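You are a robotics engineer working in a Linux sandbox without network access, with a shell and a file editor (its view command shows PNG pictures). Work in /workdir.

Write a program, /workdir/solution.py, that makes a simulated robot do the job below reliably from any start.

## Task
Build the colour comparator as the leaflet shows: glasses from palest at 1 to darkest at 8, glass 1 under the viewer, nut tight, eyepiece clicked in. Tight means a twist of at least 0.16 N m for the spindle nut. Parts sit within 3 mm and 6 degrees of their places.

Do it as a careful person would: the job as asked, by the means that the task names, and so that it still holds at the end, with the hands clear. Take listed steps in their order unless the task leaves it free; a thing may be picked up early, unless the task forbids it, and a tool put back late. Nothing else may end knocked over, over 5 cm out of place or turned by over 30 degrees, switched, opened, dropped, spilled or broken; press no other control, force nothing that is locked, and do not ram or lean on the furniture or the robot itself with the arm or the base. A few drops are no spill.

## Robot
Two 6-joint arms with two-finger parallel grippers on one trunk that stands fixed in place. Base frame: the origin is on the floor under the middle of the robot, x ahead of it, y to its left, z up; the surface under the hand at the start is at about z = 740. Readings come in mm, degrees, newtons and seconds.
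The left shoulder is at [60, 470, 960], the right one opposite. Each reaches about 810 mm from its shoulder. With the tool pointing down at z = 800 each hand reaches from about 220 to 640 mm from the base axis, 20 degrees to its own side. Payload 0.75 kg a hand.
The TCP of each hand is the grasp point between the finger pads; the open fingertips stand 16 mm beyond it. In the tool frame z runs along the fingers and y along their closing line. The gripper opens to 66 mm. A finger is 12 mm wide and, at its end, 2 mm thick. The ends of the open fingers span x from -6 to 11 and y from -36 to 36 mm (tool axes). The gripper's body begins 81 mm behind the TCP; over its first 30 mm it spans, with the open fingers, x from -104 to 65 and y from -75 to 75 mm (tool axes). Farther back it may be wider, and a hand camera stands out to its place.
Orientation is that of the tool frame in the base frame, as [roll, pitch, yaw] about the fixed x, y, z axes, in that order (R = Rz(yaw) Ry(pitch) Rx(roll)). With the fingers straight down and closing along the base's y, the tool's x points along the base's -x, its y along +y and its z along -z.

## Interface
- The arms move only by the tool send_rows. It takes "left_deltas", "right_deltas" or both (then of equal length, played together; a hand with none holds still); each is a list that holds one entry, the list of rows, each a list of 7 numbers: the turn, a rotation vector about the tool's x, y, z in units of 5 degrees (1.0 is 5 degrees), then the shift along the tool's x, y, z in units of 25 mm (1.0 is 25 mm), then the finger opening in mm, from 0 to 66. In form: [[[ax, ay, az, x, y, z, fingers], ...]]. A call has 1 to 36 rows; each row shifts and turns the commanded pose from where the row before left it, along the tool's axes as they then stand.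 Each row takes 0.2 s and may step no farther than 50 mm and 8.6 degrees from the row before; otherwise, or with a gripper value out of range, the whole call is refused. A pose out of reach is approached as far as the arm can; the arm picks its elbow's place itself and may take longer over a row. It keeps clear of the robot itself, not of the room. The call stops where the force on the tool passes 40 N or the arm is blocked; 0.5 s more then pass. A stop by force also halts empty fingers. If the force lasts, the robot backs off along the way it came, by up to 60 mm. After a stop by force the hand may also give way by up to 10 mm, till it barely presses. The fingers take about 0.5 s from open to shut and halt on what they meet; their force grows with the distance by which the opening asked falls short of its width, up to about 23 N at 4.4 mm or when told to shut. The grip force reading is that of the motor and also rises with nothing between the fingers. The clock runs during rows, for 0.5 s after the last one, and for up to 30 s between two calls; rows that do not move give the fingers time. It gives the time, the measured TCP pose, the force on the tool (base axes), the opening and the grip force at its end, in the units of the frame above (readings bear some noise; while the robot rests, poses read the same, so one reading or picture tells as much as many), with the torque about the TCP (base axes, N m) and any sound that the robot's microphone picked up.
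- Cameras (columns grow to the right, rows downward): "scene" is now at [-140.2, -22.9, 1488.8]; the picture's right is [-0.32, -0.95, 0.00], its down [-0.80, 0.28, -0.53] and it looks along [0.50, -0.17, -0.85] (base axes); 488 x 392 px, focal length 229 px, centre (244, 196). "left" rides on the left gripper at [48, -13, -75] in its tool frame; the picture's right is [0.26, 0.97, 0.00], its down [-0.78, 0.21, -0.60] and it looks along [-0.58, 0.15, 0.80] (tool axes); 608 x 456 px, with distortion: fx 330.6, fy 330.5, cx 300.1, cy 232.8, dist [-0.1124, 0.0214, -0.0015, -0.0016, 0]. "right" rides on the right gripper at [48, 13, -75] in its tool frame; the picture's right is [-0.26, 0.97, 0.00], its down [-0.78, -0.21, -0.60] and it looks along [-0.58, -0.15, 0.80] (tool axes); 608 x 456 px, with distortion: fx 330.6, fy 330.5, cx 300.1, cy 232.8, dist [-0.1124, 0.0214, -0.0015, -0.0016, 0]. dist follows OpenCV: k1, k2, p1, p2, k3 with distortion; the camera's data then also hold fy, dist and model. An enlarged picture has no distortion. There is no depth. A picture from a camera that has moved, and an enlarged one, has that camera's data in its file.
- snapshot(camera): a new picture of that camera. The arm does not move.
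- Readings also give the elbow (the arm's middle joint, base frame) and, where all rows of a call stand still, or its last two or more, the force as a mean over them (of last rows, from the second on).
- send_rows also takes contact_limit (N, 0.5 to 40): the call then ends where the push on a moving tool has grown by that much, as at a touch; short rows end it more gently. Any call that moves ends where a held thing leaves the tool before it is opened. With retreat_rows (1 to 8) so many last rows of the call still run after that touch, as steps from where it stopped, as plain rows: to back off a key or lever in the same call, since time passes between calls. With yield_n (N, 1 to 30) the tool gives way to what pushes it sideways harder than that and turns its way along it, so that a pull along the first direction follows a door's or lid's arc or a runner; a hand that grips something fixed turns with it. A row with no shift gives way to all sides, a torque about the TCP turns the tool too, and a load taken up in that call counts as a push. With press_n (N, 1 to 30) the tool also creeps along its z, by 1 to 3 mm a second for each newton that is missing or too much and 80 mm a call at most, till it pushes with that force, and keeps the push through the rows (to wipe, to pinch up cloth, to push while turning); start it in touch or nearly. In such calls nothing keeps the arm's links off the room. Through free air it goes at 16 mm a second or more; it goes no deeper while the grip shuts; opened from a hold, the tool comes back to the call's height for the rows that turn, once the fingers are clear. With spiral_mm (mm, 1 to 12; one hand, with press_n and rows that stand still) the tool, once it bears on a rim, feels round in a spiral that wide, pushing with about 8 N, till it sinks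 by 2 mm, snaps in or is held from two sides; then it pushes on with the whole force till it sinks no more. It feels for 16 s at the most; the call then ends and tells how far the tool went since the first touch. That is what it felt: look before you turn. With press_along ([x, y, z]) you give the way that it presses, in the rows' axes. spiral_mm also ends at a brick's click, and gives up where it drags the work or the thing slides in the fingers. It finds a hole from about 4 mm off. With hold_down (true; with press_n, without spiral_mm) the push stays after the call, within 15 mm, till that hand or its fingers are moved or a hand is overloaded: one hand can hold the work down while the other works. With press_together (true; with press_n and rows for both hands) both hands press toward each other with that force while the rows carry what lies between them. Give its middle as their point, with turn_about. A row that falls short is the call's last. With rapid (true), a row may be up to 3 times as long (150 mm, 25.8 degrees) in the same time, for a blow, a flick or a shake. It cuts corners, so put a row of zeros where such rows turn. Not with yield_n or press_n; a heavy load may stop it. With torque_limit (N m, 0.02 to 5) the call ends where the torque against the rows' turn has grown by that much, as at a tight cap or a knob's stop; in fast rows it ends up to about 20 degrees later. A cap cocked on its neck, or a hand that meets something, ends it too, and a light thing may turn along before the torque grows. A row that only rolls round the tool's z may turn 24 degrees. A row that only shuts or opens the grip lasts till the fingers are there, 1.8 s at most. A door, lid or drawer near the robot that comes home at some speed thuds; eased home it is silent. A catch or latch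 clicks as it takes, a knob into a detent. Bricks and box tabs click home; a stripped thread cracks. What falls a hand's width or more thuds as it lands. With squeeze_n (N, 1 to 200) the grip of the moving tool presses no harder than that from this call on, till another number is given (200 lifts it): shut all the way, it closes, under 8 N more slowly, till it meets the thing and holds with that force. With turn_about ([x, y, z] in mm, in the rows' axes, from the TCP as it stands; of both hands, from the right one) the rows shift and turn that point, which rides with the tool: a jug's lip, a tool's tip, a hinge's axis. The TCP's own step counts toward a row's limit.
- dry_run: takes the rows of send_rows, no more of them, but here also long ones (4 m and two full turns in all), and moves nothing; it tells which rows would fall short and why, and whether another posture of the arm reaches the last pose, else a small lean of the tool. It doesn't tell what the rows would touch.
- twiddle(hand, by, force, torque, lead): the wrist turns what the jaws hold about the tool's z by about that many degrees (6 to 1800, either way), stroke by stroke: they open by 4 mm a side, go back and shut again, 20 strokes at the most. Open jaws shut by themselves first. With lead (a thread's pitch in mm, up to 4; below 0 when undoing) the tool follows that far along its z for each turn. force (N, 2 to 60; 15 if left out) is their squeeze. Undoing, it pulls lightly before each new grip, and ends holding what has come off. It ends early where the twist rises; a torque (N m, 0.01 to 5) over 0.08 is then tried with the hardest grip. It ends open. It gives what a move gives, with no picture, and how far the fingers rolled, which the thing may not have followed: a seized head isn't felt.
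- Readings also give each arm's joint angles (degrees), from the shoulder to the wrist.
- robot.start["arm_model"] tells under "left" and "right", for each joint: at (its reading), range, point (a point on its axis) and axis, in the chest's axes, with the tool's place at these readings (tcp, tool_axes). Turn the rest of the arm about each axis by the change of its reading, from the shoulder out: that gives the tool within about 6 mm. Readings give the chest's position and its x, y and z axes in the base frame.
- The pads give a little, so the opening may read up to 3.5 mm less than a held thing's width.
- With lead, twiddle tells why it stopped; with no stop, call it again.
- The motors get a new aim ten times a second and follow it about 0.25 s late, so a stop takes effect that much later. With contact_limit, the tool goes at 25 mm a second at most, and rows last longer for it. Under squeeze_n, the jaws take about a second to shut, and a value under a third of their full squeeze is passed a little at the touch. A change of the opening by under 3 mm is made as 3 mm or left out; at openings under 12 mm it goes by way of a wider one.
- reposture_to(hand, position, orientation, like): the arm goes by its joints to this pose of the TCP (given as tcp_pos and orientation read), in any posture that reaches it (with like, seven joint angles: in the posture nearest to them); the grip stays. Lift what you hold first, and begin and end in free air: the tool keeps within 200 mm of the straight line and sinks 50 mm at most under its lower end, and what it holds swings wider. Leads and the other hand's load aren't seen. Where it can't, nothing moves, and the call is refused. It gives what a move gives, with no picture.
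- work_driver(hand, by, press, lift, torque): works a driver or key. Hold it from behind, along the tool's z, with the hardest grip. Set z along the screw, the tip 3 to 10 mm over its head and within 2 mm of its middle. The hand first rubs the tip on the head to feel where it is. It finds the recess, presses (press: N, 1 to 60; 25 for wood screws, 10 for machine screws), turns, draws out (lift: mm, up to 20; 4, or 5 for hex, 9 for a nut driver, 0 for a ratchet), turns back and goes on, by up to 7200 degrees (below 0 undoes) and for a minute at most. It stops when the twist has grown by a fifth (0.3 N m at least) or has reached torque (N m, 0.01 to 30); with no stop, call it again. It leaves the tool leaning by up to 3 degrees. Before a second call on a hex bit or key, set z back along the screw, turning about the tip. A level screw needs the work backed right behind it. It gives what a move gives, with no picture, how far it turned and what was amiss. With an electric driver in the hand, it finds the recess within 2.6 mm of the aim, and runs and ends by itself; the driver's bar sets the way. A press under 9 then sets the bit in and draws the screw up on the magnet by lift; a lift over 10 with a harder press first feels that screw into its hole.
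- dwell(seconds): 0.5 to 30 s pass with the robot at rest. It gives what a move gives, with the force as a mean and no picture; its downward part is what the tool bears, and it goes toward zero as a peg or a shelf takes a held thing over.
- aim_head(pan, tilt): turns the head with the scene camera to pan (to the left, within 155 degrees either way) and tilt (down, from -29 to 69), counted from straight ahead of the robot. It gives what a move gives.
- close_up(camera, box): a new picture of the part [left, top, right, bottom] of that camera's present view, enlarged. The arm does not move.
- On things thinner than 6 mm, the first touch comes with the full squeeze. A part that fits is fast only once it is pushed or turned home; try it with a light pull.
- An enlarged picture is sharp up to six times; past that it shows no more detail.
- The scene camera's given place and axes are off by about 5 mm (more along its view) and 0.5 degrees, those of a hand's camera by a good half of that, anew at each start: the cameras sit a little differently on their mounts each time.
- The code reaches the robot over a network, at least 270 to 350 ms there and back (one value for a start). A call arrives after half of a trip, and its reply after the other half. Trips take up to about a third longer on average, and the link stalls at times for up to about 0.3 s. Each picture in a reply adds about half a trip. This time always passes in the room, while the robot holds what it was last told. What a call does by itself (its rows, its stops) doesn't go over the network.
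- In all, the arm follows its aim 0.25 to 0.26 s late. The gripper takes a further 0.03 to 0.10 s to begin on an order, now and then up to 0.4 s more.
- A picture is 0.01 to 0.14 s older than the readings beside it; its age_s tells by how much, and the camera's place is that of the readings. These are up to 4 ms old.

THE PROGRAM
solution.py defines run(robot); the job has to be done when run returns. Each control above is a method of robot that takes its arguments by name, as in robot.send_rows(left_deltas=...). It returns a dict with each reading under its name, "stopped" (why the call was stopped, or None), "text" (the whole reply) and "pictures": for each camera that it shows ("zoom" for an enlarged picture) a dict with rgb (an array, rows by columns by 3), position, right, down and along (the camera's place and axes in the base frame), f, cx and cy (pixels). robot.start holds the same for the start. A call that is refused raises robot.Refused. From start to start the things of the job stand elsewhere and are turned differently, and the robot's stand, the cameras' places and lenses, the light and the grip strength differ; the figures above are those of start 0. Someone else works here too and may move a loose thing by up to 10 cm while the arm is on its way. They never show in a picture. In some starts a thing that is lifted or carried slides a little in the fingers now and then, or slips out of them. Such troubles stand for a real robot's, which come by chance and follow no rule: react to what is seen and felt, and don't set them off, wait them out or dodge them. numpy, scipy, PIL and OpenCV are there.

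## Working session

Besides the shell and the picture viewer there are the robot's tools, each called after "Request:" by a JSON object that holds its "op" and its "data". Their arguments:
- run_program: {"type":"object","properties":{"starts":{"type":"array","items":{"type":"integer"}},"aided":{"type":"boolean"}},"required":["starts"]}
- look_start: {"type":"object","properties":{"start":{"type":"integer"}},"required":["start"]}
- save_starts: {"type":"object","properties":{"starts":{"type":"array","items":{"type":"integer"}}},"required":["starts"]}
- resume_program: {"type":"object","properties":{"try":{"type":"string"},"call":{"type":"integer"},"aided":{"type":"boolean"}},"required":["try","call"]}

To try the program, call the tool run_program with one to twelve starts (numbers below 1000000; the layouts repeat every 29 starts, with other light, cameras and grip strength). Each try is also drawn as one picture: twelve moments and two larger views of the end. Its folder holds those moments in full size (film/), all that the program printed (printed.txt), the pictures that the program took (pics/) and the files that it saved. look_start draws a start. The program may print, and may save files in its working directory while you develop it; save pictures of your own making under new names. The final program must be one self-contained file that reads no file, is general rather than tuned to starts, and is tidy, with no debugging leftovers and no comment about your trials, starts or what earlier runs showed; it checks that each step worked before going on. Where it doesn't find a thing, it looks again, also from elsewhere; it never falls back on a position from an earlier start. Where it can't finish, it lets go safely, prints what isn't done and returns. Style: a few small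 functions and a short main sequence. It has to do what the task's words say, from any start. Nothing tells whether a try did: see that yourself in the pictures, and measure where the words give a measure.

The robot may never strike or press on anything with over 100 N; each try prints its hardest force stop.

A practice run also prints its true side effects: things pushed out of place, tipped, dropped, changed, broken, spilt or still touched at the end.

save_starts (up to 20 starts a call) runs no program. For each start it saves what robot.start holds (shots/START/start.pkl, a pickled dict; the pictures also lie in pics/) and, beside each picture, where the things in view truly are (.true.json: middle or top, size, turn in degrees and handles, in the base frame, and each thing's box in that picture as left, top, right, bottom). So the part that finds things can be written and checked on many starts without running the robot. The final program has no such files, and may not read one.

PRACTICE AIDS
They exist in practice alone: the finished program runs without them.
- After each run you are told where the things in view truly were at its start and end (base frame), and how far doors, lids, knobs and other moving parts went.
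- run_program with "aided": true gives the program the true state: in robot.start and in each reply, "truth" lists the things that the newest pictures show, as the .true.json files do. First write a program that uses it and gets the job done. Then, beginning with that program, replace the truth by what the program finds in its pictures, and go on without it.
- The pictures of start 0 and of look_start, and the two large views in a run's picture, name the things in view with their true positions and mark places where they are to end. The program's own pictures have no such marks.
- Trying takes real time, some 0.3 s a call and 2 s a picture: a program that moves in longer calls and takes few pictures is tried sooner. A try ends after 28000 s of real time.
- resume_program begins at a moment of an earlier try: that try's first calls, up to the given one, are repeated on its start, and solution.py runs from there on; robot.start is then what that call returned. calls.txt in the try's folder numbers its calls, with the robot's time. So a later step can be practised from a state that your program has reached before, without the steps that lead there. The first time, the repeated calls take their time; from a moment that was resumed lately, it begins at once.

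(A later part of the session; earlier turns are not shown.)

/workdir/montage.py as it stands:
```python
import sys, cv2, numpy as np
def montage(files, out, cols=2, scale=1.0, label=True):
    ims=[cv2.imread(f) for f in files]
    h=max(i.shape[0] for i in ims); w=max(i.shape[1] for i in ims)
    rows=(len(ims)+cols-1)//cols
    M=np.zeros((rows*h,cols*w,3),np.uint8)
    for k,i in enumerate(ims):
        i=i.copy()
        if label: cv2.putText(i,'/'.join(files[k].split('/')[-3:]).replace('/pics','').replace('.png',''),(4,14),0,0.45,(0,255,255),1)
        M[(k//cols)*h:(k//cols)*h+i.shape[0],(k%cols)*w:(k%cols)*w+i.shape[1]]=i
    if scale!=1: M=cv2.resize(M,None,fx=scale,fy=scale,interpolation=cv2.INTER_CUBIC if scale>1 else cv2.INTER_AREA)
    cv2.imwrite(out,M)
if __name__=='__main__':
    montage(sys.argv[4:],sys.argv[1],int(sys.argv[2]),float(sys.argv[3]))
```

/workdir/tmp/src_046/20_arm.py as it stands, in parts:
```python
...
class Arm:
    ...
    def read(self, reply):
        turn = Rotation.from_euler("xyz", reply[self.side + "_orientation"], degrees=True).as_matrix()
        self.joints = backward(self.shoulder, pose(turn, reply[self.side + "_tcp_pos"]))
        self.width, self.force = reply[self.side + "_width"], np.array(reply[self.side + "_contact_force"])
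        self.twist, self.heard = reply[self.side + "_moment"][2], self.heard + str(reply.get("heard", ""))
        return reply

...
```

```bash
cd /workdir && sed -n 1,400p src/70_job.py 2>/dev/null | head -420 || ls src
```

```text
# ---------------------------------------------------------------- the job

class Job:
    """The parts, the two workers and the steps of the leaflet."""

    def __init__(self, robot):
        self.robot, self.parts = robot, Kit()
        self.base, self.wheel, self.viewer = (self.parts[name] for name in ("base", "wheel", "viewer"))
        self.workers = [Worker(robot, side, self.parts) for side in ("right", "left")]
        self.head_error, self.glance, self.stale, self.setbacks = np.eye(4), None, True, 0

    def attempt(self, step, *arguments):
        """Does a step, and after trouble again from a safe state; tells whether it was done."""
        for again in range(12):
            try:
                for worker in self.workers * (again > 0):
                    worker.withdraw()
                if again in (3, 6, 9) and self.glance:
                    self.refresh()
                    self.calibrate()
                step(*arguments)
                return True
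            except (Trouble, self.robot.Refused, np.linalg.LinAlgError) as trouble:
                print(f"Trouble: {trouble}.")
                log("TROUBLE", trouble)
                self.stale, self.setbacks = True, self.setbacks + 1
        return False

    def park(self, but=None):
        for worker in self.workers:
            if worker is not but:
                worker.park()
        return but

    def loose(self):
        return [part for part in self.parts.values() if part.anchor and not part.mounted]

    def scene(self, picture):
        return View(picture, self.head_error @ camera_pose(picture))

    def get_bearings(self):
        """Finds the base, and by it the errors of both arms and of the head's camera."""
        self.robot.aim_head(pan=(0, 8, -8)[self.setbacks % 3], tilt=50)
        self.base.pose = before = self.sight_base()
        self.calibrate()
        after = self.sight_base()
        if norm(gap(after, before)[[0, 1, 5]]) > 3:
            raise Trouble("the base has been moved")
        self.head_error = self.base.pose @ inverse(after)

    def sight_base(self):
        self.park()
        view = self.scene(overview(self.robot))
        found = Survey(view, []).find(self.base)
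        if found is None:
            raise Trouble("the base is not to be seen")
        return view.fit(self.base.shape, found, variances(10, 10, 10, 0.4, 0.4, 1))[0]

    def nearest(self, part):
        return sorted(self.workers, key=lambda worker: norm(worker.arm.shoulder - part.pose[:3, 3]))

    def calibrate(self):
        self.base.level()
        for worker, doubt in zip(self.nearest(self.base), (8, 2)):
            self.park(worker).calibrate(variances(doubt, doubt, 1, 0.3, 0.3, doubt / 4), np.roll(VANTAGES, self.setbacks, 0))

    def refresh(self):
        """Surveys the table anew if there was trouble, or if a glance shows that something is no longer in its place."""
        self.park()
        loose = self.loose()
        before, self.glance = self.glance, self.scene(self.robot.snapshot(camera="scene")["pictures"]["scene"])
        if self.stale or disturbed(before, self.glance, loose):
            picture = overview(self.robot)
            found = None if self.wheel.mounted else Survey(self.scene(picture), []).find(self.base)
            if found is not None and norm((found - self.base.pose)[:2, 3]) > 6:
                self.base.pose = found @ at(yaw=180 * (found[:3, 0] @ self.base.pose[:3, 0] < 0))
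            survey = Survey(self.scene(picture), self.parts.bodies(*loose))
            if self.parts.table is None:
                self.parts.table = survey.table_outline()
            for part in survey.place(loose):
                if not (self.spot_on_seat(part) or self.spot_on_top(part, picture)):
                    self.seek(part)
            self.stale = False

    def inspect(self, part, look=0):
        """Has the nearest worker check from above that the part sits right, each look with another spin; gives that worker."""
        worker = self.park(self.nearest(part)[0])
        worker.face(part.pose[:3, 3], 0, 10, (0, 60, -60)[(look + self.setbacks) % 3])
        worker.check_seat(part)
        return worker

    def spot_on_seat(self, part):
        """Looks whether a part that was last over its seat has stayed there."""
        if part.pose is None or norm((part.pose - part.anchor.pose @ part.seat)[:2, 3]) > 20:
            return False
        part.mounted, part.place = True, part.seated(part.pose)
        with contextlib.suppress(Trouble):
            self.inspect(part)
        return part.mounted

    def spot_on_top(self, part, picture):
        """Looks for a part on the flat tops of what is built; tells whether it is found there."""
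        flats = [other for other in self.parts.values() if other.span > 50 and other not in self.loose()]
        survey, relief = Survey(self.scene(picture), self.parts.bodies(part, *flats)), Relief(self.parts.bodies(*self.loose()), 0)
        for flat in flats[::-1] * (part.span < 25):
            floor = apply(flat.pose, flat.shape.solids[0].corners)[:, 2].max()
            T = survey.find(part, floor)
            if T is not None and abs(relief.clearance(np.array([[*part.middle(T)[:2], floor]]))) < 2:
                part.found_at(T, floor)
                return True
        return False

    def seek(self, part):
        """Looks for a part with the hands' cameras, first where it was last."""
        spots = [np.array([x, y, TABLE]) for y in range(-500, 501, 200) for x in (330, 540)]
        if part.pose is not None:
            part.level()
            spots = sorted([part.pose[:3, 3], *spots], key=lambda spot: norm(spot - part.pose[:3, 3]))
        for spot in spots:
            worker = self.park(self.workers[int(spot[1] > 0)])
            worker.face(spot, *VANTAGES[self.setbacks % 3])
            view = worker.eye.view(spot + [[-400, -400, 0], [400, 400, 0], [400, -400, 0], [-400, 400, 0]])
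            fingers = [(solid, worker.arm.hand) for solid in finger_solids(worker.arm.width)]
            if not Survey(view, self.parts.bodies(part) + fingers).place([part], FOUND + 0.1):
                return
        if part.pose is None:
            raise Trouble(f"the {part.name} is not to be seen")

    def carry(self, room, grasp, hand, stop):
        """Picks the part up; gives the worker that holds it, or None if the part had to be put down on the way."""
        room.part.tries[grasp] += 1
        self.park(grasp.worker).pick(room.part, hand)
        if stop is None:
            return grasp.worker
        grasp.worker.set_down(room, [stop, *room.free_places()])

    def move_aside(self, part, reserved):
        part.tries["aside"] += 1
        room = Room(self.parts, part, reserved=reserved)
        if not (leg := route(room, self.workers, {})):
            raise Trouble(f"the {part.name} cannot be moved aside")
        self.carry(room, *leg)
        part.tries["aside"] = 0

    def unblock(self, part, ends):
        """Moves aside a loose thing that keeps the hands from the part, or that lies where it has to pass between them."""
        leg = route(Room(self.parts, part, self.parts.bodies(*self.loose())), self.workers, ends)
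        passing = leg and leg[2] is not None and Room(self.parts, part).picks(self.workers)
        spot = part.middle(leg[2] if passing else part.pose)

        def hindrance(other):
            freed = 0 if passing else len(Room(self.parts, part, self.parts.bodies(part, other)).picks(self.workers))
            return freed - 9 * other.tries["aside"] + (other.span - norm((other.pose[:3, 3] - spot)[:2])) / 50

        near = [other for other in self.loose() if other is not part and norm(other.pose[:3, 3] - spot) < 200]
        if not leg or not near:
            raise Trouble(f"neither hand can bring the {part.name}")
        space = Solid(list(itertools.product((-150, 150), (-150, 150), (0, 50))))
        self.move_aside(max(near, key=hindrance), [(space, at(*spot))])

    def choose(self, part, options):
        """The worker and the hand's pose for the cheapest of these grasps; the other worker makes room."""
        grasp = min(options, key=lambda grasp: options[grasp][0], default=None)
        if grasp is None:
            raise Trouble(f"neither hand can get at the {part.name}")
        part.tries[grasp] += 1
        return self.park(grasp.worker), options[grasp][1]

    def place_base(self):
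        """Pulls the base by its spindle to where the arms can work on it, after clearing its way."""
        base = self.base
        for k in range(12):
            self.refresh()
            shift, obstacles = best_tow(self.parts, self.workers, 2 if k else 4)
            if obstacles:
                self.move_aside(obstacles[0], [(Solid(1.6 * base.shape.solids[0].corners), T) for T in towed(base, shift)])
            elif shift.any():
                self.tow(shift / np.ceil(norm(shift) / 65))
            else:
                return

    def tow(self, shift):
        """Pulls the base a short way, or till the spindle's collar creeps out of the fingers."""
        base, room = self.base, Room(self.parts, self.base, self.parts.bodies())
        worker, hand = self.choose(base, room.options(base.pose, grasps_of(base, self.workers), 5))
        worker.close_on(base, at(*-1.5 * unit(shift)) @ hand, base)
        base.pose, self.stale = towed(base, shift)[-1], True
        with contextlib.suppress(Trouble):
            worker.arm.move(at(*(shift + 12 * unit(shift))) @ worker.arm.hand, stride=12, rest=2, gain=0)
        worker.let_go()
        base.tries.clear()

    def bring(self, part):
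        """Brings a part on to its seat, by way of other places if no one grasp will do; gives the worker, still gripping."""
        for _ in range(8):
            room = Room(self.parts, part)
            ends = room.options(part.anchor.pose @ part.seat, grasps_of(part, self.workers, seating=True), 5)
            if not ends:
                raise Trouble(f"neither hand can get at the seat of the {part.name}")
            if not (leg := route(room, self.workers, ends)):
                self.unblock(part, ends)
            elif worker := self.carry(room, *leg):
                worker.insert(room)
                return worker
        raise Trouble(f"the {part.name} gets no nearer to its seat")

    def keep_viewer(self):
        """Looks after trouble whether the viewer is still on its post, and puts it back if it is not."""
        if self.stale and self.viewer.checked:
            with contextlib.suppress(Trouble):
                self.inspect(self.viewer)
        if not self.viewer.checked:
            self.mount(self.viewer)

    def mount(self, part):
        if part.anchor is self.viewer:
            self.keep_viewer()
        self.refresh()
        if not part.checked:
            worker = self.bring(part)
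            worker.let_go()
            worker.check_seat(part)

    def upright(self, part, roll):
        """The costs and the hands' poses of those workers that can grip the part from straight above."""
        hands = {Grasp(worker, 0, 0): worker.over(part, roll) for worker in self.workers}
        costs = {grasp: effort(grasp.worker.arm, hand, headroom(part)) for grasp, hand in hands.items()}
        return {grasp: (cost, hands[grasp]) for grasp, cost in costs.items() if cost < np.inf}

    def turn_wheel(self):
        """Turns the wheel by its hub till cup 1, which has the green tab, is over the filter."""
        wheel, numbered = self.wheel, self.parts["white"].mounted
        for look in range(5):
            worker = self.inspect(wheel, look)
            numbered |= worker.read_tab(worker.view(wheel), wheel)
            if not numbered:
                continue
            turn = yaw_of(wheel.place)
            if abs(turn) < 1.5:
                return
            worker, hand = self.choose(wheel, self.upright(wheel, -turn / 2))
            worker.close_on(wheel, hand, wheel)
            turn, wheel.place = yaw_of(wheel.place), wheel.seat
            worker.arm.roll_to(worker.arm.aim[5] + turn)
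            worker.let_go()
        raise Trouble("the wheel does not come to cup 1")

    def tighten(self):
        """Screws the nut down stroke by stroke, and then tight."""
        nut = self.parts["nut"]
        self.refresh()
        worker, hand = self.choose(nut, self.upright(nut, -STROKE))
        worker.close_on(nut, hand, self.base)
        arm = worker.arm
        for _ in range(14):
            if (not arm.roll_to(STROKE, torque_limit=0.1) or arm.twist > 0.2) and arm.cinch():
                break
            nut.place = at(z=max(-1, NUT_DOWN - nut.place[2, 3])) @ nut.place
            worker.grip_anew(nut)
        else:
            raise Trouble("the nut does not come tight")
        worker.let_go()
        nut.place = nut.seat = at(-40, 0, NUT_DOWN)
        worker.check_seat(nut)

    def click(self):
        """Presses on the eyepiece's rim with the fingertips till it is heard to snap home."""
        eyepiece = self.parts["eyepiece"]
        if any("snap" in worker.arm.heard for worker in self.workers):
            return
        if self.stale:
            self.mount(eyepiece)
        room, grasps = Room(self.parts, eyepiece), grasps_of(eyepiece, self.workers)
        top = at(z=eyepiece.height - eyepiece.grip) @ eyepiece.pose
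        worker, hand = self.choose(eyepiece, room.options(top, [grasp for grasp in grasps if abs(grasp.lean) <= 36]))
        arm, grasp, arm.opening = worker.arm, inverse(eyepiece.pose) @ hand, 22
        worker.hover(eyepiece.anchor, lambda: at(z=26) @ eyepiece.pose @ grasp)
        worker.close_in(eyepiece.pose @ grasp, [16, 9, 4], 2)
        arm.lower(eyepiece.pose @ grasp, [1, -1])
        for newtons in (8, 15, 21, 26, 30):
            if "snap" not in arm.heard:
                arm.bear(newtons)
                log("  press", newtons, arm.force, gap(arm.hand, eyepiece.pose @ grasp)[:3], arm.heard)
        worker.let_go()
        worker.check_seat(eyepiece)
        if "snap" not in arm.heard:
            raise Trouble("the eyepiece has not clicked")

    def square(self):
        """Sets the viewer straight, for it can swing a little about its post."""
        self.keep_viewer()
        for look in range(4):
            self.inspect(self.viewer, look)
            if abs(yaw_of(self.viewer.place)) < 2 + 0.3 * look:
                return
            self.nudge(self.viewer)
        raise Trouble("the viewer does not come straight")

    def nudge(self, viewer):
        """Brings the viewer's free end to the middle between the fingers, without a squeeze that could tip it."""
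        viewer.place = viewer.seat
        free_end = viewer.pose @ at(-30 - viewer.handle, 0, -6)
        worker, hand = self.choose(viewer, Room(self.parts, viewer).options(free_end, grasps_of(viewer, self.workers), 5))
        worker.close_on(viewer, hand, self.base, width=2 * viewer.radius - 1)
        worker.let_go()


def run(robot):
    job = Job(robot)
    steps = [("finding the base", job.get_bearings), ("placing the base", job.place_base)]
    after = {"wheel": ("finding cup 1", job.turn_wheel), "black": ("glass 1 under the viewer", job.turn_wheel),
             "nut": ("nut tight", job.tighten), "eyepiece": ("eyepiece clicked in", job.click)}
    for name, part in list(job.parts.items())[1:]:
        steps.append((name + " glass" * (name in GLASSES), job.mount, part))
        if name in after:
            steps.append(after[name])
    steps.append(("viewer set straight", job.square))
    while steps and job.attempt(*steps[0][1:]):
        steps.pop(0)
    for worker in job.workers:
        job.attempt(worker.withdraw)
    print("Not done: " + ", ".join(step[0] for step in steps) if steps else "The colour comparator is built.")
```

```bash
cd /workdir && sed -n 1,260p src/20_arm.py
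```

```text
# ---------------------------------------------------------------- the arms

DOWN = np.diag([-1.0, 1, -1])
AXES = np.eye(3)[[2, 1, 1, 2, 1, 2]]
LINKS = np.array([[0, 0, 0], [59.55, 0, 300], [0, 0, 0], [0, 0, 300], [0, 0, 0], [0, 0, 199.75]])
JOINT_RANGE = np.array([[-150, -60, 30, -110, 15, -165], [150, 66, 165, 110, 120, 165]])
SAG = np.array([0, -0.29, -0.06, 0, 0, 0])
FRICTION = np.array([0.09, 0.95, 0.3, 0.12, 0.12, 0.12])
STIFFNESS = np.array([np.inf, 3.5, 5, np.inf, np.inf, np.inf])


def forward(shoulder, joints):
    R, place = np.eye(3), np.array(shoulder, float)
    for axis, angle, link in zip(AXES, joints, LINKS):
        R = R @ turn_by(axis * angle)
        place = place + R @ link
    return pose(R, place)


def backward(shoulder, T):
    """The joint angles for one hand pose or for many; out of reach, the arm comes out all but stretched."""
    x, y, z = np.moveaxis(T[..., :3, 3] - LINKS[5, 2] * T[..., :3, 2] - shoulder, -1, 0)
    upper, fore, crank = norm(LINKS[1]), LINKS[3, 2], np.arctan2(LINKS[1, 0], LINKS[1, 2])
    bend = np.arccos(np.clip((x * x + y * y + z * z - upper ** 2 - fore ** 2) / (2 * upper * fore), -1, 0.98))
    lift = np.arctan2(np.hypot(x, y), z) - np.arctan2(fore * np.sin(bend), upper + fore * np.cos(bend))
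    angles = np.stack([np.arctan2(y, x), lift + bend], -1)
    R = Rotation.from_euler("ZY", angles.reshape(-1, 2)).inv().as_matrix().reshape(*x.shape, 3, 3) @ T[..., :3, :3]
    wrist = np.arctan2(R[..., 1, 2], R[..., 0, 2]), np.arccos(R[..., 2, 2].clip(-1, 1)), np.arctan2(R[..., 2, 1], -R[..., 2, 0])
    return np.degrees(np.stack([np.arctan2(y, x), lift - crank, bend + crank, *wrist], -1))


def lead(joints, way):
    """How far the command has to be ahead of the joints for them to slide that way, or to rest where way is 0."""
    upper, fore = np.radians([joints[1], joints[1] + joints[2]])
    reach = LINKS[1, 0] * np.cos(upper) + LINKS[1, 2] * np.sin(upper) + LINKS[3, 2] * np.sin(fore)
    return (SAG + way * FRICTION) * [1, reach / 450, 1, 1, 1, 1]


class Trouble(Exception):
    """Something is not as it was expected."""


class Arm:
    """One arm, moved by its true pose: it allows for the joints' friction and for their errors of reading."""

    def __init__(self, robot, side):
        self.robot, self.side = robot, side
        model = robot.start["arm_model"][side]
        self.shoulder = np.array(model["point"][1]) + robot.start["chest position"]
        self.opening, self.offsets, self.heard = 66, np.zeros(6), ""
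        self.read(robot.start)
        self.aim, self.way = self.joints, np.zeros(6)

    def read(self, reply):
        turn = Rotation.from_euler("xyz", reply[self.side + "_orientation"], degrees=True).as_matrix()
        self.joints = backward(self.shoulder, pose(turn, reply[self.side + "_tcp_pos"]))
        self.width, self.force = reply[self.side + "_width"], np.array(reply[self.side + "_contact_force"])
        self.twist, self.heard = reply[self.side + "_moment"][2], self.heard + str(reply.get("heard", ""))
        return reply

    @property
    def hand(self):
        return forward(self.shoulder, self.joints + self.offsets)

    def strain(self, T):
        """How awkward hand poses are for the arm; infinite where they are out of its reach."""
        joints = backward(self.shoulder, T)
        room = np.minimum(joints - JOINT_RANGE[0], JOINT_RANGE[1] - joints)
        cost = np.maximum(0, 1 - room / [10, 10, 25, 30, 20, 90]) ** 2 @ [1, 1, 2.5, 1, 1.5, 1]
        return np.where(room.min(-1) > 0, cost + np.abs(joints[..., 5]) / 1000, np.inf)

    def off_body(self, points):
        return points[:, 0].min() > 165 and norm(points[:, :2] - self.shoulder[:2], axis=1).min() > 140

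    def send(self, aims, **options):
        """Plays joint aims as rows; gives the last reply."""
        aims = self.spaced(aims)
        for first in range(0, len(aims), 36):
            poses = [forward(self.shoulder, aim) for aim in [self.aim, *aims[first:first + 36]]]
            steps = [inverse(a) @ b for a, b in zip(poses, poses[1:])]
            rows = [[*(turn_of(step) / 5).tolist(), *(step[:3, 3] / 25).tolist(), self.opening] for step in steps]
            reply = self.read(self.robot.send_rows(**{self.side + "_deltas": [rows]}, **options))
            self.aim = aims[first:first + 36][-1]
            if reply["stopped"]:
                self.aim, self.way = self.joints, np.zeros(6)
                if "torque" not in reply["stopped"]:
                    raise Trouble(reply["stopped"])
                break
        return reply

    def follow(self, path, rest=0, gain=1.0):
        """Goes through true joint angles, each joint aimed ahead by its friction, and then rests for some rows.

        Of what the joints miss at the end, the share gain is made up for in later moves."""
        path, aims = np.array([self.joints, *(np.array(path) - self.offsets)]), []
        idle = np.ptp(path, axis=0) < [1e-6, 1e-6, 1e-6, -1, -1, -1]
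        for here, there in zip(path, path[1:]):
            way = np.where(np.abs(there - here) > 0.02, np.sign(there - here), self.way) * ~idle
            if way[1] != self.way[1]:
                aims.append(here + lead(here, way))
            aims.append(there + lead(there, way))
            self.way = way
        self.send(aims + aims[-1:] * rest)
        self.aim = self.aim + gain * np.clip(self.joints + lead(self.joints, self.way) - self.aim, -2, 2)

    def spaced(self, aims):
        """The same aims, with more between those that are too far apart for a row."""
        rows = []
        for a, b in zip([self.aim, *aims], aims):
            step = gap(forward(self.shoulder, b), forward(self.shoulder, a))
            rows += list(np.linspace(a, b, 2 + int(max(norm(step[:3]) / 45, norm(step[3:]) / 8, abs(b - a)[5] / 8)))[1:])
        return rows

    def line(self, start, goal, stride):
        """Joint angles along a straight line; the hand turns as the joints would take it."""
        a, b = backward(self.shoulder, start), backward(self.shoulder, goal)
        count = 1 + int(max(norm(goal[:3, 3] - start[:3, 3]) / stride, np.abs(b - a).max() / 7.5))
        return [backward(self.shoulder, pose(forward(self.shoulder, a + share * (b - a))[:3, :3],
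                                             start[:3, 3] + share * (goal - start)[:3, 3]))
                for share in np.arange(1, count + 1) / count]

    def move(self, *goals, stride=36, rest=1, gain=1.0):
        legs = zip([self.hand, *goals], goals)
        self.follow([joints for a, b in legs for joints in self.line(a, b, stride)], rest, gain)

    def lower(self, goal, heights):
        """Comes down on the goal by these heights. The shoulder never turns back, and the wrist does the fine aiming."""
        final, weights = backward(self.shoulder, goal), np.array([10, 10, 10, 1, 1, 1])
        for height in heights:
            joints, drop = self.joints + self.offsets, self.hand[2, 3] - goal[2, 3] - height
            if drop < 0.7:
                continue
            joints = np.where((np.abs(final - joints) > [0.25, 999, 0.35, 999, 999, 999]) & (height > 4), final, joints)
            J = weights[:, None] * slopes(lambda q: forward(self.shoulder, q), joints) * [0, 1, 0, 1, 1, 1]
            step = np.linalg.lstsq(J, weights * gap(at(z=height) @ goal, forward(self.shoulder, joints)), rcond=None)[0]
            self.follow([joints + step], gain=0.5)
            log("     lower", height, gap(self.hand, at(z=height) @ goal), self.force)

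    def swayed(self, spots):
        """The aims that take the fingertips aside to these spots with the wrist alone, and back."""
        J = slopes(lambda q: forward(self.shoulder, q), self.joints + self.offsets)[:2, 3:5]
        return [self.aim + np.r_[0, 0, 0, np.linalg.lstsq(J, spot, rcond=0.2)[0], 0] for spot in [*spots, (0, 0)]]

    def wiggle(self, radius):
        self.send(self.swayed(radius * np.array([np.cos(a), np.sin(a)]) for a in np.radians(np.arange(0, 361, 40))))

    def caught(self):
        """Touches down, lets up and tugs to all sides; tells whether something holds the fingertips back."""
        self.bear(4)
        self.bear(0)
        ends = []
        for aim in self.swayed([(5, 0), (-5, 0), (0, 5), (0, -5)]):
            self.send([aim, aim])
            ends.append(self.hand[:2, 3])
        log("  tug %.1f %.1f" % (norm(ends[0] - ends[1]), norm(ends[2] - ends[3])), self.hand[:3, 3])
        return min(norm(ends[0] - ends[1]), norm(ends[2] - ends[3])) < 3

    def roll_to(self, angle, **options):
        """Turns the last joint alone; tells whether it went all the way."""
        return not self.send([np.r_[self.aim[:5], angle]], **options)["stopped"]

    def cinch(self):
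        """Twists on in small steps and lets up again; tells whether the twist got well beyond what the nut needs."""
        twists = [0]
        while len(twists) < 10 and min(twists[-2:]) < 0.29:
            self.roll_to(self.aim[5] + 2.5)
            twists.append(self.twist)
        log("  cinch", np.round(twists, 2))
        self.roll_to(self.aim[5] - 4 * self.twist)
        return np.mean(sorted(twists)[-2:]) > 0.23

    def bear(self, newtons):
        """Bears straight down with about that force, or lets up."""
        wrist = slopes(lambda q: forward(self.shoulder, q) @ at(*-LINKS[5]), self.joints)[:3]
        tip = slopes(lambda q: forward(self.shoulder, q), self.joints + self.offsets)[:3]
        self.aim = self.aim + (self.joints - np.degrees(self.force @ wrist) / 1000 / STIFFNESS - self.aim) * [0, 1, 1, 0, 0, 0]
        self.way = np.array([0, 1, 1, 0, 0, 0]) * (newtons > 0)
        load = lead(self.joints, self.way) - np.degrees(newtons * tip[2]) / 1000 / STIFFNESS
        self.send(list(np.linspace(self.aim, self.joints + load, 3 + newtons // 6)[1:]))

    def grip(self, opening):
        self.opening = float(opening)
        self.send([self.aim])
```

```bash
cd /workdir && sed -n 1,420p src/60_worker.py
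```

```text
# ---------------------------------------------------------------- looking, taking and putting

STROKE = 135  # how far the last joint rolls to either side when it screws
VANTAGES = [(0, 35, 0), (35, 30, 70), (-35, 30, -70), (0, 15, 140), (0, 55, 20)]  # swing, lean and spin of the hand


def fit_seated(view, part):
    """Fits a part where it should sit; a viewer that is not clearly there may have tipped over the shield's rim."""
    fits = [view.fit(part.shape, part.pose, variances(1.5, 1.5, 3, 2.5, 2.5, part.play))]
    if part.name == "viewer" and fits[0][1] < 0.65:
        tipped = [part.anchor.pose @ part.seat @ pose(turn_by([0, -tip, 0]), [-tip / 5, 0, 0]) for tip in (0, 15, 30)]
        fits += [view.fit(part.shape, T, variances(6, 5, 4, 3, 5, 5)) for T in tipped]
    return max(fits, key=lambda fit: fit[1])


class Worker:
    """An arm with its camera, and the part which it holds."""

    def __init__(self, robot, side, parts):
        self.parts, self.arm = parts, Arm(robot, side)
        self.eye = Eye(robot, self.arm)
        self.home = pose(DOWN, [330, 520 * np.sign(self.arm.shoulder[1]), 1000])
        self.held, self.hold = None, None

    def fly(self, goal):
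        """Goes to the goal or over it, no higher than is needed to pass over all that may lie between."""
        riders = [part for part in self.parts.values() if part.mounted and part.anchor is self.held]
        arm, relief, points = self.arm, Relief(self.parts.bodies(self.held, *riders), 14, least=66), hand_points(66)
        if self.held:
            points = np.vstack([points, apply(self.hold, self.held.corners)])
        way = [arm.hand] + [forward(arm.shoulder, joints) for joints in arm.line(arm.hand, goal, 15)]
        level = 24 + max(T[2, 3] - relief.clearance(apply(T, points)) for T in way)
        if level > arm.hand[2, 3] + 8:
            arm.move(at(z=level - arm.hand[2, 3]) @ arm.hand, stride=20)
        arm.move(at(z=max(0, level - goal[2, 3])) @ goal, rest=2)

    def travel(self, goal):
        self.fly(goal)
        if norm(gap(goal, self.arm.hand)[:2]) > 25:
            raise Trouble(f"the {self.arm.side} hand did not get to its place")
        if self.arm.hand[2, 3] > goal[2, 3] + 8:
            self.arm.move(goal, stride=18)

    def park(self):
        if norm((self.home - self.arm.hand)[:3, 3]) > 50:
            self.arm.opening = 66
            self.fly(self.home)

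    def face(self, point, swing, lean, spin):
        """Brings the camera to where it sees the point, as nearly in that way as the arm allows."""
        arm = self.arm
        bearing = np.degrees(np.arctan2(*(point - arm.shoulder)[1::-1]))
        hands = [at(*point, bearing + swing) @ pose(turn_by([0, -angle, 0]) @ DOWN) @ at(yaw=spin) @ at(60, 0, -170)
                 for angle in sorted(range(-10, 61, 5), key=lambda angle: abs(angle - lean))]
        hands = [hand for hand in hands if arm.strain(hand) < 2 and arm.off_body(apply(hand, hand_points(66)))]
        if hands:
            arm.opening = 66
            self.fly(hands[0])

    def view(self, *parts):
        if self.held:
            self.held.pose = self.arm.hand @ self.hold
        return self.eye.view(np.vstack([apply(part.pose, part.shape.points) for part in parts]))

    def screened(self, view, part):
        """The view, with all that may hide the part; the cover's disc is clear."""
        hand = view.camera @ inverse(self.eye.mount)
        near = [body for body in self.parts.bodies(part, self.held) if norm((body[1] - part.pose)[:2, 3]) < 100 + 2 * part.span]
        view.screens = near + [(solid, hand) for solid in finger_solids(self.arm.width)]
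        if self.held and self.held is not part:
            view.screens += self.held.bodies(hand @ self.hold)[self.held.name == "cover":]
        return view

    def calibrate(self, doubt, vantages):
        """Learns the errors of the arm and of its camera from several views of the base."""
        base = self.parts["base"]
        self.eye.restart()
        for vantage in vantages:
            self.face(apply(base.pose, [0, 0, 34]), *vantage)
            if self.eye.find_fingertips():
                break
        else:
            raise Trouble(f"the {self.arm.side} camera does not make out its fingers")
        self.eye.attend(base, doubt)
        seen = 0
        for vantage in vantages:
            self.face(apply(base.pose, [0, 0, 34]), *vantage)
            seen += self.eye.observe(self.screened(self.view(base), base))
        if seen < len(vantages) - 1:
            raise Trouble(f"the {self.arm.side} camera does not make out the base")

    def locate(self, part, view=None):
        """Measures where the part is, as this arm has to reach for it."""
        part.level()
        view = self.screened(view or self.view(part), part)
        if (T := other_stance(view, part)) is not None:
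            part.pose, part.studied = T, True
            raise Trouble(f"the {part.name} lies otherwise than was thought")
        self.eye.attend(part, variances(4, 4, 0.8, 0.3, 0.3, part.play))
        if not self.eye.observe(view):
            part.studied = False
            raise Trouble(f"the {part.name} is not where it was")
        if part.name == "wheel" and part.mounted:
            self.read_tab(view, part)

    def read_tab(self, view, wheel):
        """Numbers the wheel's cups by its green tab; tells whether that was seen."""
        cup = tabbed_cup(view, wheel.pose)
        wheel.pose = wheel.pose @ at(yaw=-45 * (cup or 0))
        return cup is not None

    def peek(self, part, hand):
        """Locates the part from beside that pose of the hand, where what the hand holds hides the least of it."""
        def merit(beside):
            view = self.screened(View(self.eye.lens, beside @ self.eye.mount), part)
            reachable = self.arm.off_body(apply(beside, hand_points(66)))
            return min(len(view.outline(part.shape, part.pose)[0]), 140) * reachable - 30 * self.arm.strain(beside)

        steps = [np.r_[turn_by([0, 0, yaw]) @ [far, 0, 25], 0, 0, spin]
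                 for spin in (0, 50, -50) for far in (80, 130, 180) for yaw in range(0, 360, 45)]
        self.fly(max((nudged(hand, step) for step in steps), key=merit))
        self.locate(part)

    def hover(self, part, goal):
        """Goes to the hand pose that the function goal gives, which depends on where the part is."""
        hidden = self.held and self.held.name in ("wheel", "viewer")
        if hidden:
            self.peek(part, goal())
        self.travel(goal())
        for _ in range(3):
            if self.held and not self.regard():
                raise Trouble(f"the {self.held.name} is not in the fingers")
            if hidden:
                self.eye.observe(self.screened(self.view(part), part))
            else:
                self.locate(part)
            miss = gap(goal(), self.arm.hand)
            if norm(miss[:2]) < 7 and miss[2] < 7 and norm(miss[3:]) < 6:
                return
            if norm(miss[:3]) > 45 or norm(miss[3:]) > 20:
                raise Trouble(f"the {part.name} stands otherwise than was thought")
            self.arm.move(at(z=4) @ goal(), stride=15)

    def close_in(self, goal, heights, tolerance):
        """Comes down by these heights, and once more from above if the hand ends too far to the side."""
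        for _ in range(3):
            self.arm.lower(goal, heights)
            if norm(gap(goal, self.arm.hand)[:2]) < tolerance:
                return
            self.arm.move(at(z=heights[0] + 12) @ goal, stride=15)
        raise Trouble(f"the {self.arm.side} hand does not settle over its place")

    def close_on(self, part, hand, guide, width=0):
        """Shuts the fingers to that width on the part, with the hand in that pose as it is found by a look at the guide."""
        arm, rise = self.arm, headroom(part)
        grasp, arm.opening = inverse(guide.pose) @ hand, opening_for(part)
        self.hover(guide, lambda: at(z=rise) @ guide.pose @ grasp)
        self.close_in(guide.pose @ grasp, [rise - 8, rise - 18], 2.7)
        arm.lower(guide.pose @ grasp, [8, 3, 0.3])
        if norm(gap(guide.pose @ grasp, arm.hand)[:3]) > 5:
            raise Trouble(f"the fingers do not get down round the {part.name}")
        arm.grip(width)
        if not self.holds(part):
            raise Trouble(f"the fingers have not shut on the {part.name}")

    def holds(self, part):
        return -4.5 < self.arm.width - 2 * part.radius < 3

    def regard(self):
        """Measures how the held part sits in the fingers; tells whether it is there."""
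        arm, part, pads = self.arm, self.held, at(2.8, 0, 14)
        view = self.screened(self.view(part), part)
        H = slopes(lambda step: arm.hand @ pads @ nudged(np.eye(4), step) @ inverse(pads) @ self.hold, np.zeros(6))
        T, share, _ = view.fit(part.shape, part.pose, H @ variances(1.2, 0.4, 1, 0.6, 1.5, 1.5) @ H.T)
        if share < 0.8:
            slid = view.fit(part.shape, part.pose, H @ variances(4, 0.5, 4, 1, 8, 3) @ H.T + variances([0] * 5, part.play - 3))
            T, share = slid[:2] if slid[1] > share + 0.05 else (T, share)
        if share > FOUND:
            self.hold = inverse(arm.hand) @ T
        return share > FOUND and self.holds(part)

    def pick(self, part, hand):
        self.close_on(part, hand, part.anchor if part.mounted else part)
        self.held, self.hold = part, inverse(self.arm.hand) @ part.pose
        part.studied, part.mounted, part.floor = False, False, TABLE
        self.hold[1, 3] -= apply(self.hold, [part.handle, 0, part.grip])[1]

    def let_go(self):
        """Lets up, opens the fingers and draws them off upward."""
        arm = self.arm
        if self.held:
            self.held.pose, self.held = arm.hand @ self.hold, None
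        arm.bear(0)
        arm.grip(min(66, max(arm.opening, arm.width + 12)))
        arm.move(at(z=32) @ arm.hand, stride=15)

    def turn_for(self, room, place, slack):
        """The place, turned about its axis as suits the hand that holds the part; None if it cannot be reached."""
        hand = room.best_hand(self.arm, place, inverse(self.hold), slack)[1]
        return None if hand is None else hand @ self.hold

    def set_down(self, room, places):
        """Stands the held part on the first of these places on the table that the hand can reach."""
        place = next((T for T in (self.turn_for(room, place, 3) for place in places) if T is not None), None)
        if place is None:
            raise Trouble(f"there is no place to put the {self.held.name} down")
        self.travel(at(z=22) @ place @ inverse(self.hold))
        self.regard()
        self.arm.lower(place @ inverse(self.hold), [12, 5, 1.5, 0])
        self.let_go()

    def sink(self, goal, doubt=0):
        """Pushes the held part down to the goal, whose height is in that much doubt, and rocks it where it catches."""
        for radius in (0, 1.2, 2.2, 3):
            if radius:
                self.arm.wiggle(radius)
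            self.arm.lower(goal, [3, 0.5, -1.5] if radius == 0 else [-1.5])
            if gap(self.arm.hand, goal)[2] < 1.5:
                return
        if gap(self.arm.hand, goal)[2] > doubt:
            raise Trouble(f"the {self.held.name} does not go in")

    def insert(self, room):
        """Lowers the held part on to its seat."""
        part = self.held
        place = self.turn_for(room, part.anchor.pose @ part.seat, 8)
        if place is None:
            raise Trouble(f"the {part.name} cannot be brought to its seat as it is held")
        seat = part.seated(place)

        def above(height):
            return at(z=height) @ part.anchor.pose @ seat @ inverse(self.hold)

        self.hover(part.anchor, lambda: above(part.depth + 20))
        self.close_in(above(part.depth), [12, 8, 5, 2.5], 1.8)
        self.arm.lower(above(part.depth), [0.5])
        if part.depth > 8:
            self.sink(above(part.depth - 5.5))
        if part.depth > 20:
            self.sink(above(part.depth - 11))
            self.arm.move(above(7), stride=6)
        if part.name == "nut":
            self.start_thread()
        else:
            self.sink(above(0), min(0.4 * part.depth, 3.5))
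        self.held, part.mounted, part.place = None, True, seat

    def start_thread(self):
        """Feels the nut on to the spindle and gives it a first turn, so that it stays there."""
        arm = self.arm
        if any(arm.caught() for _ in range(3)):
            arm.bear(5)
            log("  pressed", arm.hand[:3, 3], arm.force)
            arm.roll_to(STROKE, torque_limit=0.2)
            log("  rolled", arm.hand[:3, 3], arm.force, arm.twist)
            if arm.caught():
                return
            arm.roll_to(-STROKE)
        raise Trouble("the nut does not take on the spindle")

    def over(self, part, roll):
        """The hand's pose for gripping the part from straight above, with the last joint at that angle."""
        hand = part.pose @ grasp_of(part, 0)
        return hand @ at(yaw=roll - backward(self.arm.shoulder, hand)[5])

    def grip_anew(self, nut):
        """Opens the fingers, rolls them back round the nut and shuts them on it again."""
        arm = self.arm
        arm.grip(37)
        arm.roll_to(-STROKE)
        goal = self.over(nut, -STROKE)
        miss = gap(goal, arm.hand)
        log("  stroke", miss[:3], arm.force)
        if norm(miss[:2]) > 2.5 or miss[2] > 3:
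            arm.move(at(z=12) @ goal, stride=15)
        arm.lower(goal, [7, 3, 0.5])
        arm.grip(0)
        if not self.holds(nut):
            raise Trouble("the fingers have not shut on the nut")

    def check_seat(self, part):
        """Makes sure by a picture of both that the part sits on its anchor; in doubt it looks again from elsewhere."""
        place, located, part.checked = None, False, False
        aside, tilt = (5.5, 3.5) if part.name == "viewer" else (3.6, 5)
        for vantage in [None, *VANTAGES[:3]]:
            if vantage:
                self.face(part.pose[:3, 3], *vantage)
            view = self.view(part, part.anchor)
            with contextlib.suppress(Trouble):
                self.locate(part.anchor, view)
                located = True
                T, share, _ = fit_seated(self.screened(view, part), part)
                if share > FOUND:
                    place = inverse(part.anchor.pose) @ T
                    miss = inverse(part.seat) @ place
                    log("  seat", part.name, miss[:3, 3], "tilt %.1f yaw %.1f" % (tilt_of(miss), yaw_of(place)))
                    if norm(miss[:2, 3]) < aside and -4 < miss[2, 3] < 2.5 and tilt_of(miss) < tilt:
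                        part.place, part.checked = part.seated(T), True
                        return
        if located:
            part.place, part.mounted = (part.pose, False) if place is None else (place, True)
        raise Trouble(f"the {part.name} does not sit right")

    def withdraw(self):
        """Stands what the fingers hold on a free place and goes home with them open."""
        if self.held and self.holds(self.held):
            room, askew = Room(self.parts, self.held), self.held.grounded(DOWN @ self.hold[:3, :3], TABLE + 4)
            places = sorted(room.free_places(), key=lambda place: room.best_hand(self.arm, place, inverse(self.hold))[0]
                            + norm((place - self.arm.hand)[:2, 3]) / 200)
            self.set_down(room, places + [at(*place[:2, 3]) @ askew for place in places])
        elif self.held or self.arm.hand[2, 3] < TABLE + 200:
            self.let_go()
        self.park()
```

```bash
cd /workdir && F=""; for s in 108 90 115 100 101 102 103 104 105 106 107 109; do f=$(ls runs/046_start$s/pics/*_zoom.png | sort -t/ -k4 -n | tail -1); F="$F $f"; done; echo $F; python montage.py tmp/end046.png 4 0.6 $F; sed -n 1,5p runs/046_start115/calls.txt; awk '{print $4,$5,$6,$7,$8}' runs/046_start115/calls.txt | sort | uniq -c
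```

```text
runs/046_start108/pics/762_zoom.png runs/046_start90/pics/804_zoom.png runs/046_start115/pics/849_zoom.png runs/046_start100/pics/942_zoom.png runs/046_start101/pics/1037_zoom.png runs/046_start102/pics/824_zoom.png runs/046_start103/pics/918_zoom.png runs/046_start104/pics/972_zoom.png runs/046_start105/pics/1008_zoom.png runs/046_start106/pics/872_zoom.png runs/046_start107/pics/888_zoom.png runs/046_start109/pics/1040_zoom.png
1 1.3 s aim_head
2 4.7 s send_rows
3 9.2 s send_rows
4 9.6 s snapshot
5 10.1 s close_up
      1 aim_head    
    148 close_up    
    630 send_rows    
     25 snapshot    
```

View /workdir/tmp/end046.png

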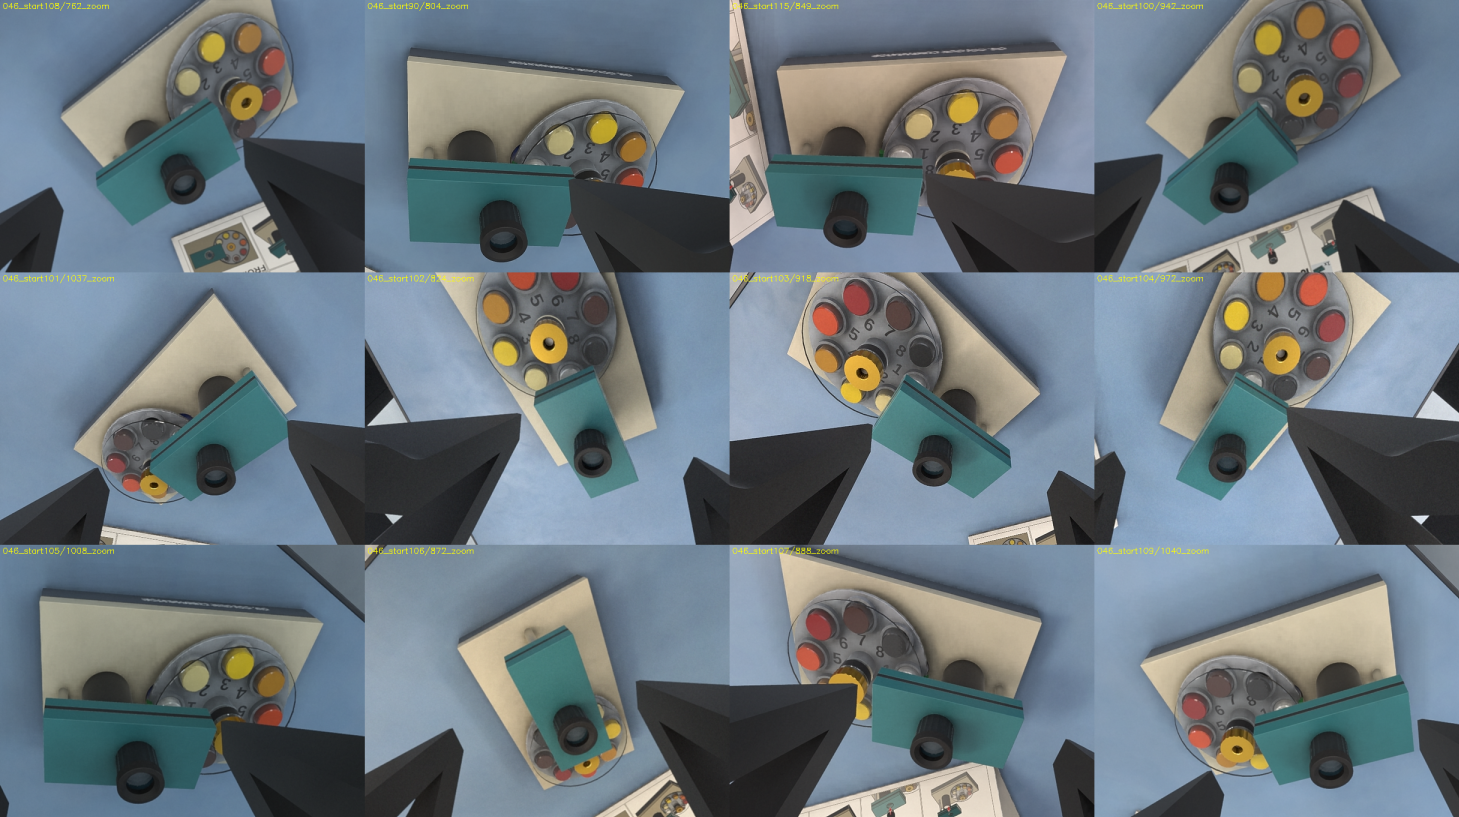

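```bash
cd /workdir && python - <<'E'
import re,json,glob,os
L=[l.split() for l in open('runs/046_start115/calls.txt')]
prev=0
out=[]
for l in L:
    n,t,name=int(l[0]),float(l[1]),l[3]
    if name!='send_rows' or t-prev>3.5: out.append(f"{n}:{t:.0f}{name[:3]}({t-prev:.1f})")
    prev=t
print(' '.join(out[:150]))
fs=sorted(glob.glob('runs/046_start115/pics/*.png'),key=lambda f:int(os.path.basename(f).split('_')[0]))
print([os.path.basename(f)[:-4] for f in fs][:80])
print(open(fs[20][:-4]+'.json').read()[:600])
E
```

```text
1:1aim(1.3) 3:9sen(4.5) 4:10sna(0.4) 5:10clo(0.5) 6:11clo(0.6) 7:11clo(0.5) 8:12clo(0.7) 9:12clo(0.6) 10:13clo(0.5) 11:14clo(0.5) 12:14clo(0.5) 13:22sen(8.4) 14:23clo(0.4) 16:25clo(0.4) 17:30sen(4.4) 18:30clo(0.3) 19:35sen(5.5) 20:36clo(0.3) 21:44sen(8.4) 23:47clo(0.3) 24:52sen(5.2) 25:52clo(0.3) 26:56sen(4.4) 27:61sen(4.4) 28:61clo(0.3) 30:64clo(0.4) 31:67sen(3.8) 32:68clo(0.3) 33:73sen(5.0) 34:73clo(0.4) 35:82sen(8.5) 37:84clo(0.3) 38:90sen(5.1) 39:90clo(0.4) 40:94sen(4.5) 41:95sna(0.3) 42:95clo(0.5) 43:96clo(0.5) 44:96clo(0.5) 45:97clo(0.5) 46:97clo(0.4) 47:98clo(0.5) 48:98clo(0.5) 49:99clo(0.5) 50:104sna(5.1) 51:104sna(0.5) 52:105clo(0.5) 53:105clo(0.5) 54:106clo(0.5) 55:106clo(0.6) 56:107clo(0.5) 57:107clo(0.5) 58:108clo(0.5) 59:108clo(0.5) 60:118sna(9.6) 61:123sen(4.6) 63:125clo(0.4) 73:140clo(0.5) 74:140clo(0.6) 85:153clo(0.4) 87:160sen(4.3) 88:160sna(0.3) 89:165sen(4.2) 91:166clo(0.3) 100:180clo(0.3) 102:183clo(0.4) 103:185clo(1.4) 120:205clo(0.3) 122:212sen(4.8) 123:216sen(4.1) 124:217clo(0.3) 125:219clo(2.0) 126:222sen(3.7) 127:223clo(0.4) 134:235sen(4.6) 139:242clo(0.3) 140:244clo(2.1) 141:248sen(3.7) 142:248clo(0.4) 155:267clo(0.4) 156:269clo(2.1) 157:275sen(6.3) 158:276sna(0.3) 159:281sen(5.0) 161:283clo(0.4) 171:296clo(0.3) 172:297clo(0.7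) 189:325clo(0.4) 198:340sen(3.6) 199:340sna(0.3) 200:341sna(0.6) 201:341clo(0.5) 202:342clo(0.5) 203:342clo(0.6) 204:343clo(0.5) 205:344clo(0.5) 206:344clo(0.5) 207:344clo(0.5) 208:345clo(0.5) 209:353sen(7.8) 211:355clo(0.4) 219:368sen(3.8) 221:370clo(0.3) 222:370clo(0.7) 236:388clo(0.3) 238:395sen(4.4) 239:396sna(0.3) 240:400sen(4.2) 242:402clo(0.3) 252:416clo(0.4) 253:417clo(0.6) 264:430clo(0.3) 266:437sen(4.6) 267:437sna(0.4) 268:445sen(7.8) 270:447clo(0.3) 280:462clo(0.3) 281:463clo(0.6) 293:477clo(0.3) 295:484sen(5.3) 296:485clo(0.4) 297:489sen(4.5) 298:489sna(0.3) 299:494sen(4.3) 301:496clo(0.3) 311:510clo(0.4) 312:510clo(0.7) 324:525clo(0.3) 326:531sen(4.0) 327:532sna(0.3) 328:536sen(4.5) 330:538clo(0.3) 340:552clo(0.4) 341:553clo(0.6) 352:566clo(0.3) 354:573sen(4.3) 355:573sna(0.3) 358:578clo(0.3) 366:592sen(4.7) 368:594clo(0.4) 369:595clo(0.5) 381:610clo(0.4) 383:618sen(5.8) 384:618sna(0.4) 385:624sen(6.1) 387:626clo(0.3) 395:639sen(4.0) 397:641clo(0.4) 398:642clo(0.6) 409:655clo(0.4)
['000_scene', '000_left', '000_right', '005_scene', '006_zoom', '007_zoom', '008_zoom', '009_zoom', '010_zoom', '011_zoom', '012_zoom', '013_zoom', '016_zoom', '018_zoom', '021_zoom', '024_zoom', '028_zoom', '031_zoom', '035_zoom', '037_zoom', '040_zoom', '043_zoom', '047_zoom', '050_zoom', '052_scene', '053_zoom', '054_zoom', '055_zoom', '056_zoom', '057_zoom', '058_zoom', '059_zoom', '060_zoom', '061_scene', '062_scene', '063_zoom', '064_zoom', '065_zoom', '066_zoom', '067_zoom', '068_zoom', '069_zoom', '070_zoom', '071_scene', '075_zoom', '087_zoom', '088_zoom', '100_zoom', '104_scene', '107_zoom', '118_zoom', '120_zoom', '121_zoom', '140_zoom', '145_zoom', '146_zoom', '148_zoom', '162_zoom', '163_zoom', '165_zoom', '180_zoom', '181_zoom', '183_scene', '186_zoom', '197_zoom', '198_zoom',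 '216_zoom', '227_scene', '228_scene', '229_zoom', '230_zoom', '231_zoom', '232_zoom', '233_zoom', '234_zoom', '235_zoom', '236_zoom', '239_zoom', '250_zoom', '251_zoom']
{"position": [343.0, 103.2, 966.2], "right": [0.8355, 0.3339, 0.4363], "down": [-0.1302, -0.6512, 0.7477], "along": [0.5338, -0.6814, -0.5007], "f": 567.9, "cx": 352.5, "cy": 405.6, "age_s": 0.045}
```

```bash
cd /workdir && python - <<'E'
import re,json,glob,os
L=[l.split() for l in open('runs/046_start115/calls.txt')]
prev=0
out=[]
for l in L:
    n,t,name=int(l[0]),float(l[1]),l[3]
    if n>500: out.append(f"{n}:{t:.0f}{name[:3]}({t-prev:.1f})" if name!='send_rows' or t-prev>3.0 else '.')
    prev=t
print(' '.join(out))
fs=sorted(glob.glob('runs/046_start115/pics/*.png'),key=lambda f:int(os.path.basename(f).split('_')[0]))
print([os.path.basename(f)[:-4] for f in fs if int(os.path.basename(f).split('_')[0])>520])
E
```

```text
. 502:802clo(0.4) 503:802clo(0.6) . . . . . . . . . . . . . 517:825sen(6.3) . . . . . . . . . . 528:839clo(0.3) 529:847sen(7.7) 530:847sna(0.3) 531:856sen(8.2) . 533:857clo(0.3) . 535:859clo(0.4) . . . . . . 542:874sen(6.9) . . . 546:882sen(4.3) 547:882sna(0.4) 548:883sna(0.5) 549:884clo(0.5) 550:884clo(0.4) 551:884clo(0.5) 552:885clo(0.6) 553:886clo(0.5) 554:886clo(0.5) 555:887clo(0.6) 556:887clo(0.5) 557:898sen(10.4) . 559:899clo(0.3) . 561:901clo(0.4) . . . . . . 568:921sen(12.7) . 570:930sen(7.9) . . . . . 576:946sen(9.8) . 578:955sen(7.6) . . . . . 584:974sen(12.9) . 586:984sen(7.6) . . . . 591:996sen(7.7) . 593:1005sen(7.7) . 595:1017sen(10.2) . 597:1026sen(7.7) . 599:1039sen(12.0) . 601:1048sen(8.0) . 603:1056sen(6.7) . . . . . . . 611:1066clo(0.3) 612:1070sen(5.0) 613:1071sna(0.4) 614:1076sen(5.4) 615:1077clo(0.4) . . . . . . . 623:1092sen(5.3) . 625:1094clo(0.3) 626:1095clo(1.3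) . . . . . . . . . . . . . 640:1111clo(0.4) 641:1116sen(5.3) 642:1117sna(0.3) 643:1122sen(5.6) 644:1122clo(0.3) . . . . . . . 652:1137sen(3.5) 653:1137clo(0.4) 654:1138clo(0.9) . . . . . . . . . . . . . . . . 671:1159clo(0.3) . 673:1166sen(4.5) 674:1166sna(0.3) 675:1179sen(12.5) . 677:1181clo(0.3) . . . . . . . . . 687:1196clo(0.3) . . . . . . . . 696:1215sen(8.2) . . 699:1218clo(0.3) . . . . . . . 707:1232sen(3.9) 708:1232clo(0.4) 709:1235sen(3.3) 710:1236clo(0.3) 711:1237clo(1.0) . . . . . . . . 720:1249sen(3.1) . 722:1253sen(3.1) . . . . 727:1261sen(3.1) . . . 731:1269sen(3.2) . . . . 736:1274clo(0.3) 737:1283sen(8.7) 738:1284sna(0.3) 739:1292sen(8.7) . 741:1294clo(0.3) . . . . . . . 749:1308sen(4.4) . 751:1310clo(0.3) . . . . . . . . 760:1329sen(8.1) . . 763:1333clo(0.4) . . . . . . . 771:1346sen(3.9) 772:1347clo(0.4) 773:1348clo(1.1) . . . . . . . . . . . . . . 788:1365clo(0.3) . 790:1368clo(0.4) . . . . . . . . . . 801:1382clo(0.4) 802:1386sen(4.2) 803:1386clo(0.3) 804:1394sen(7.1)
['527_zoom', '530_scene', '533_zoom', '542_zoom', '543_zoom', '569_zoom', '571_scene', '574_zoom', '576_zoom', '588_scene', '589_scene', '590_zoom', '591_zoom', '592_zoom', '593_zoom', '594_zoom', '595_zoom', '596_zoom', '597_zoom', '600_zoom', '602_zoom', '655_zoom', '657_scene', '659_zoom', '669_zoom', '670_zoom', '684_zoom', '686_scene', '688_zoom', '697_zoom', '698_zoom', '715_zoom', '718_scene', '721_zoom', '731_zoom', '743_zoom', '753_zoom', '755_zoom', '756_zoom', '781_zoom', '783_scene', '786_zoom', '796_zoom', '808_zoom', '817_zoom', '818_zoom', '834_zoom', '836_zoom', '847_zoom', '849_zoom']
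```

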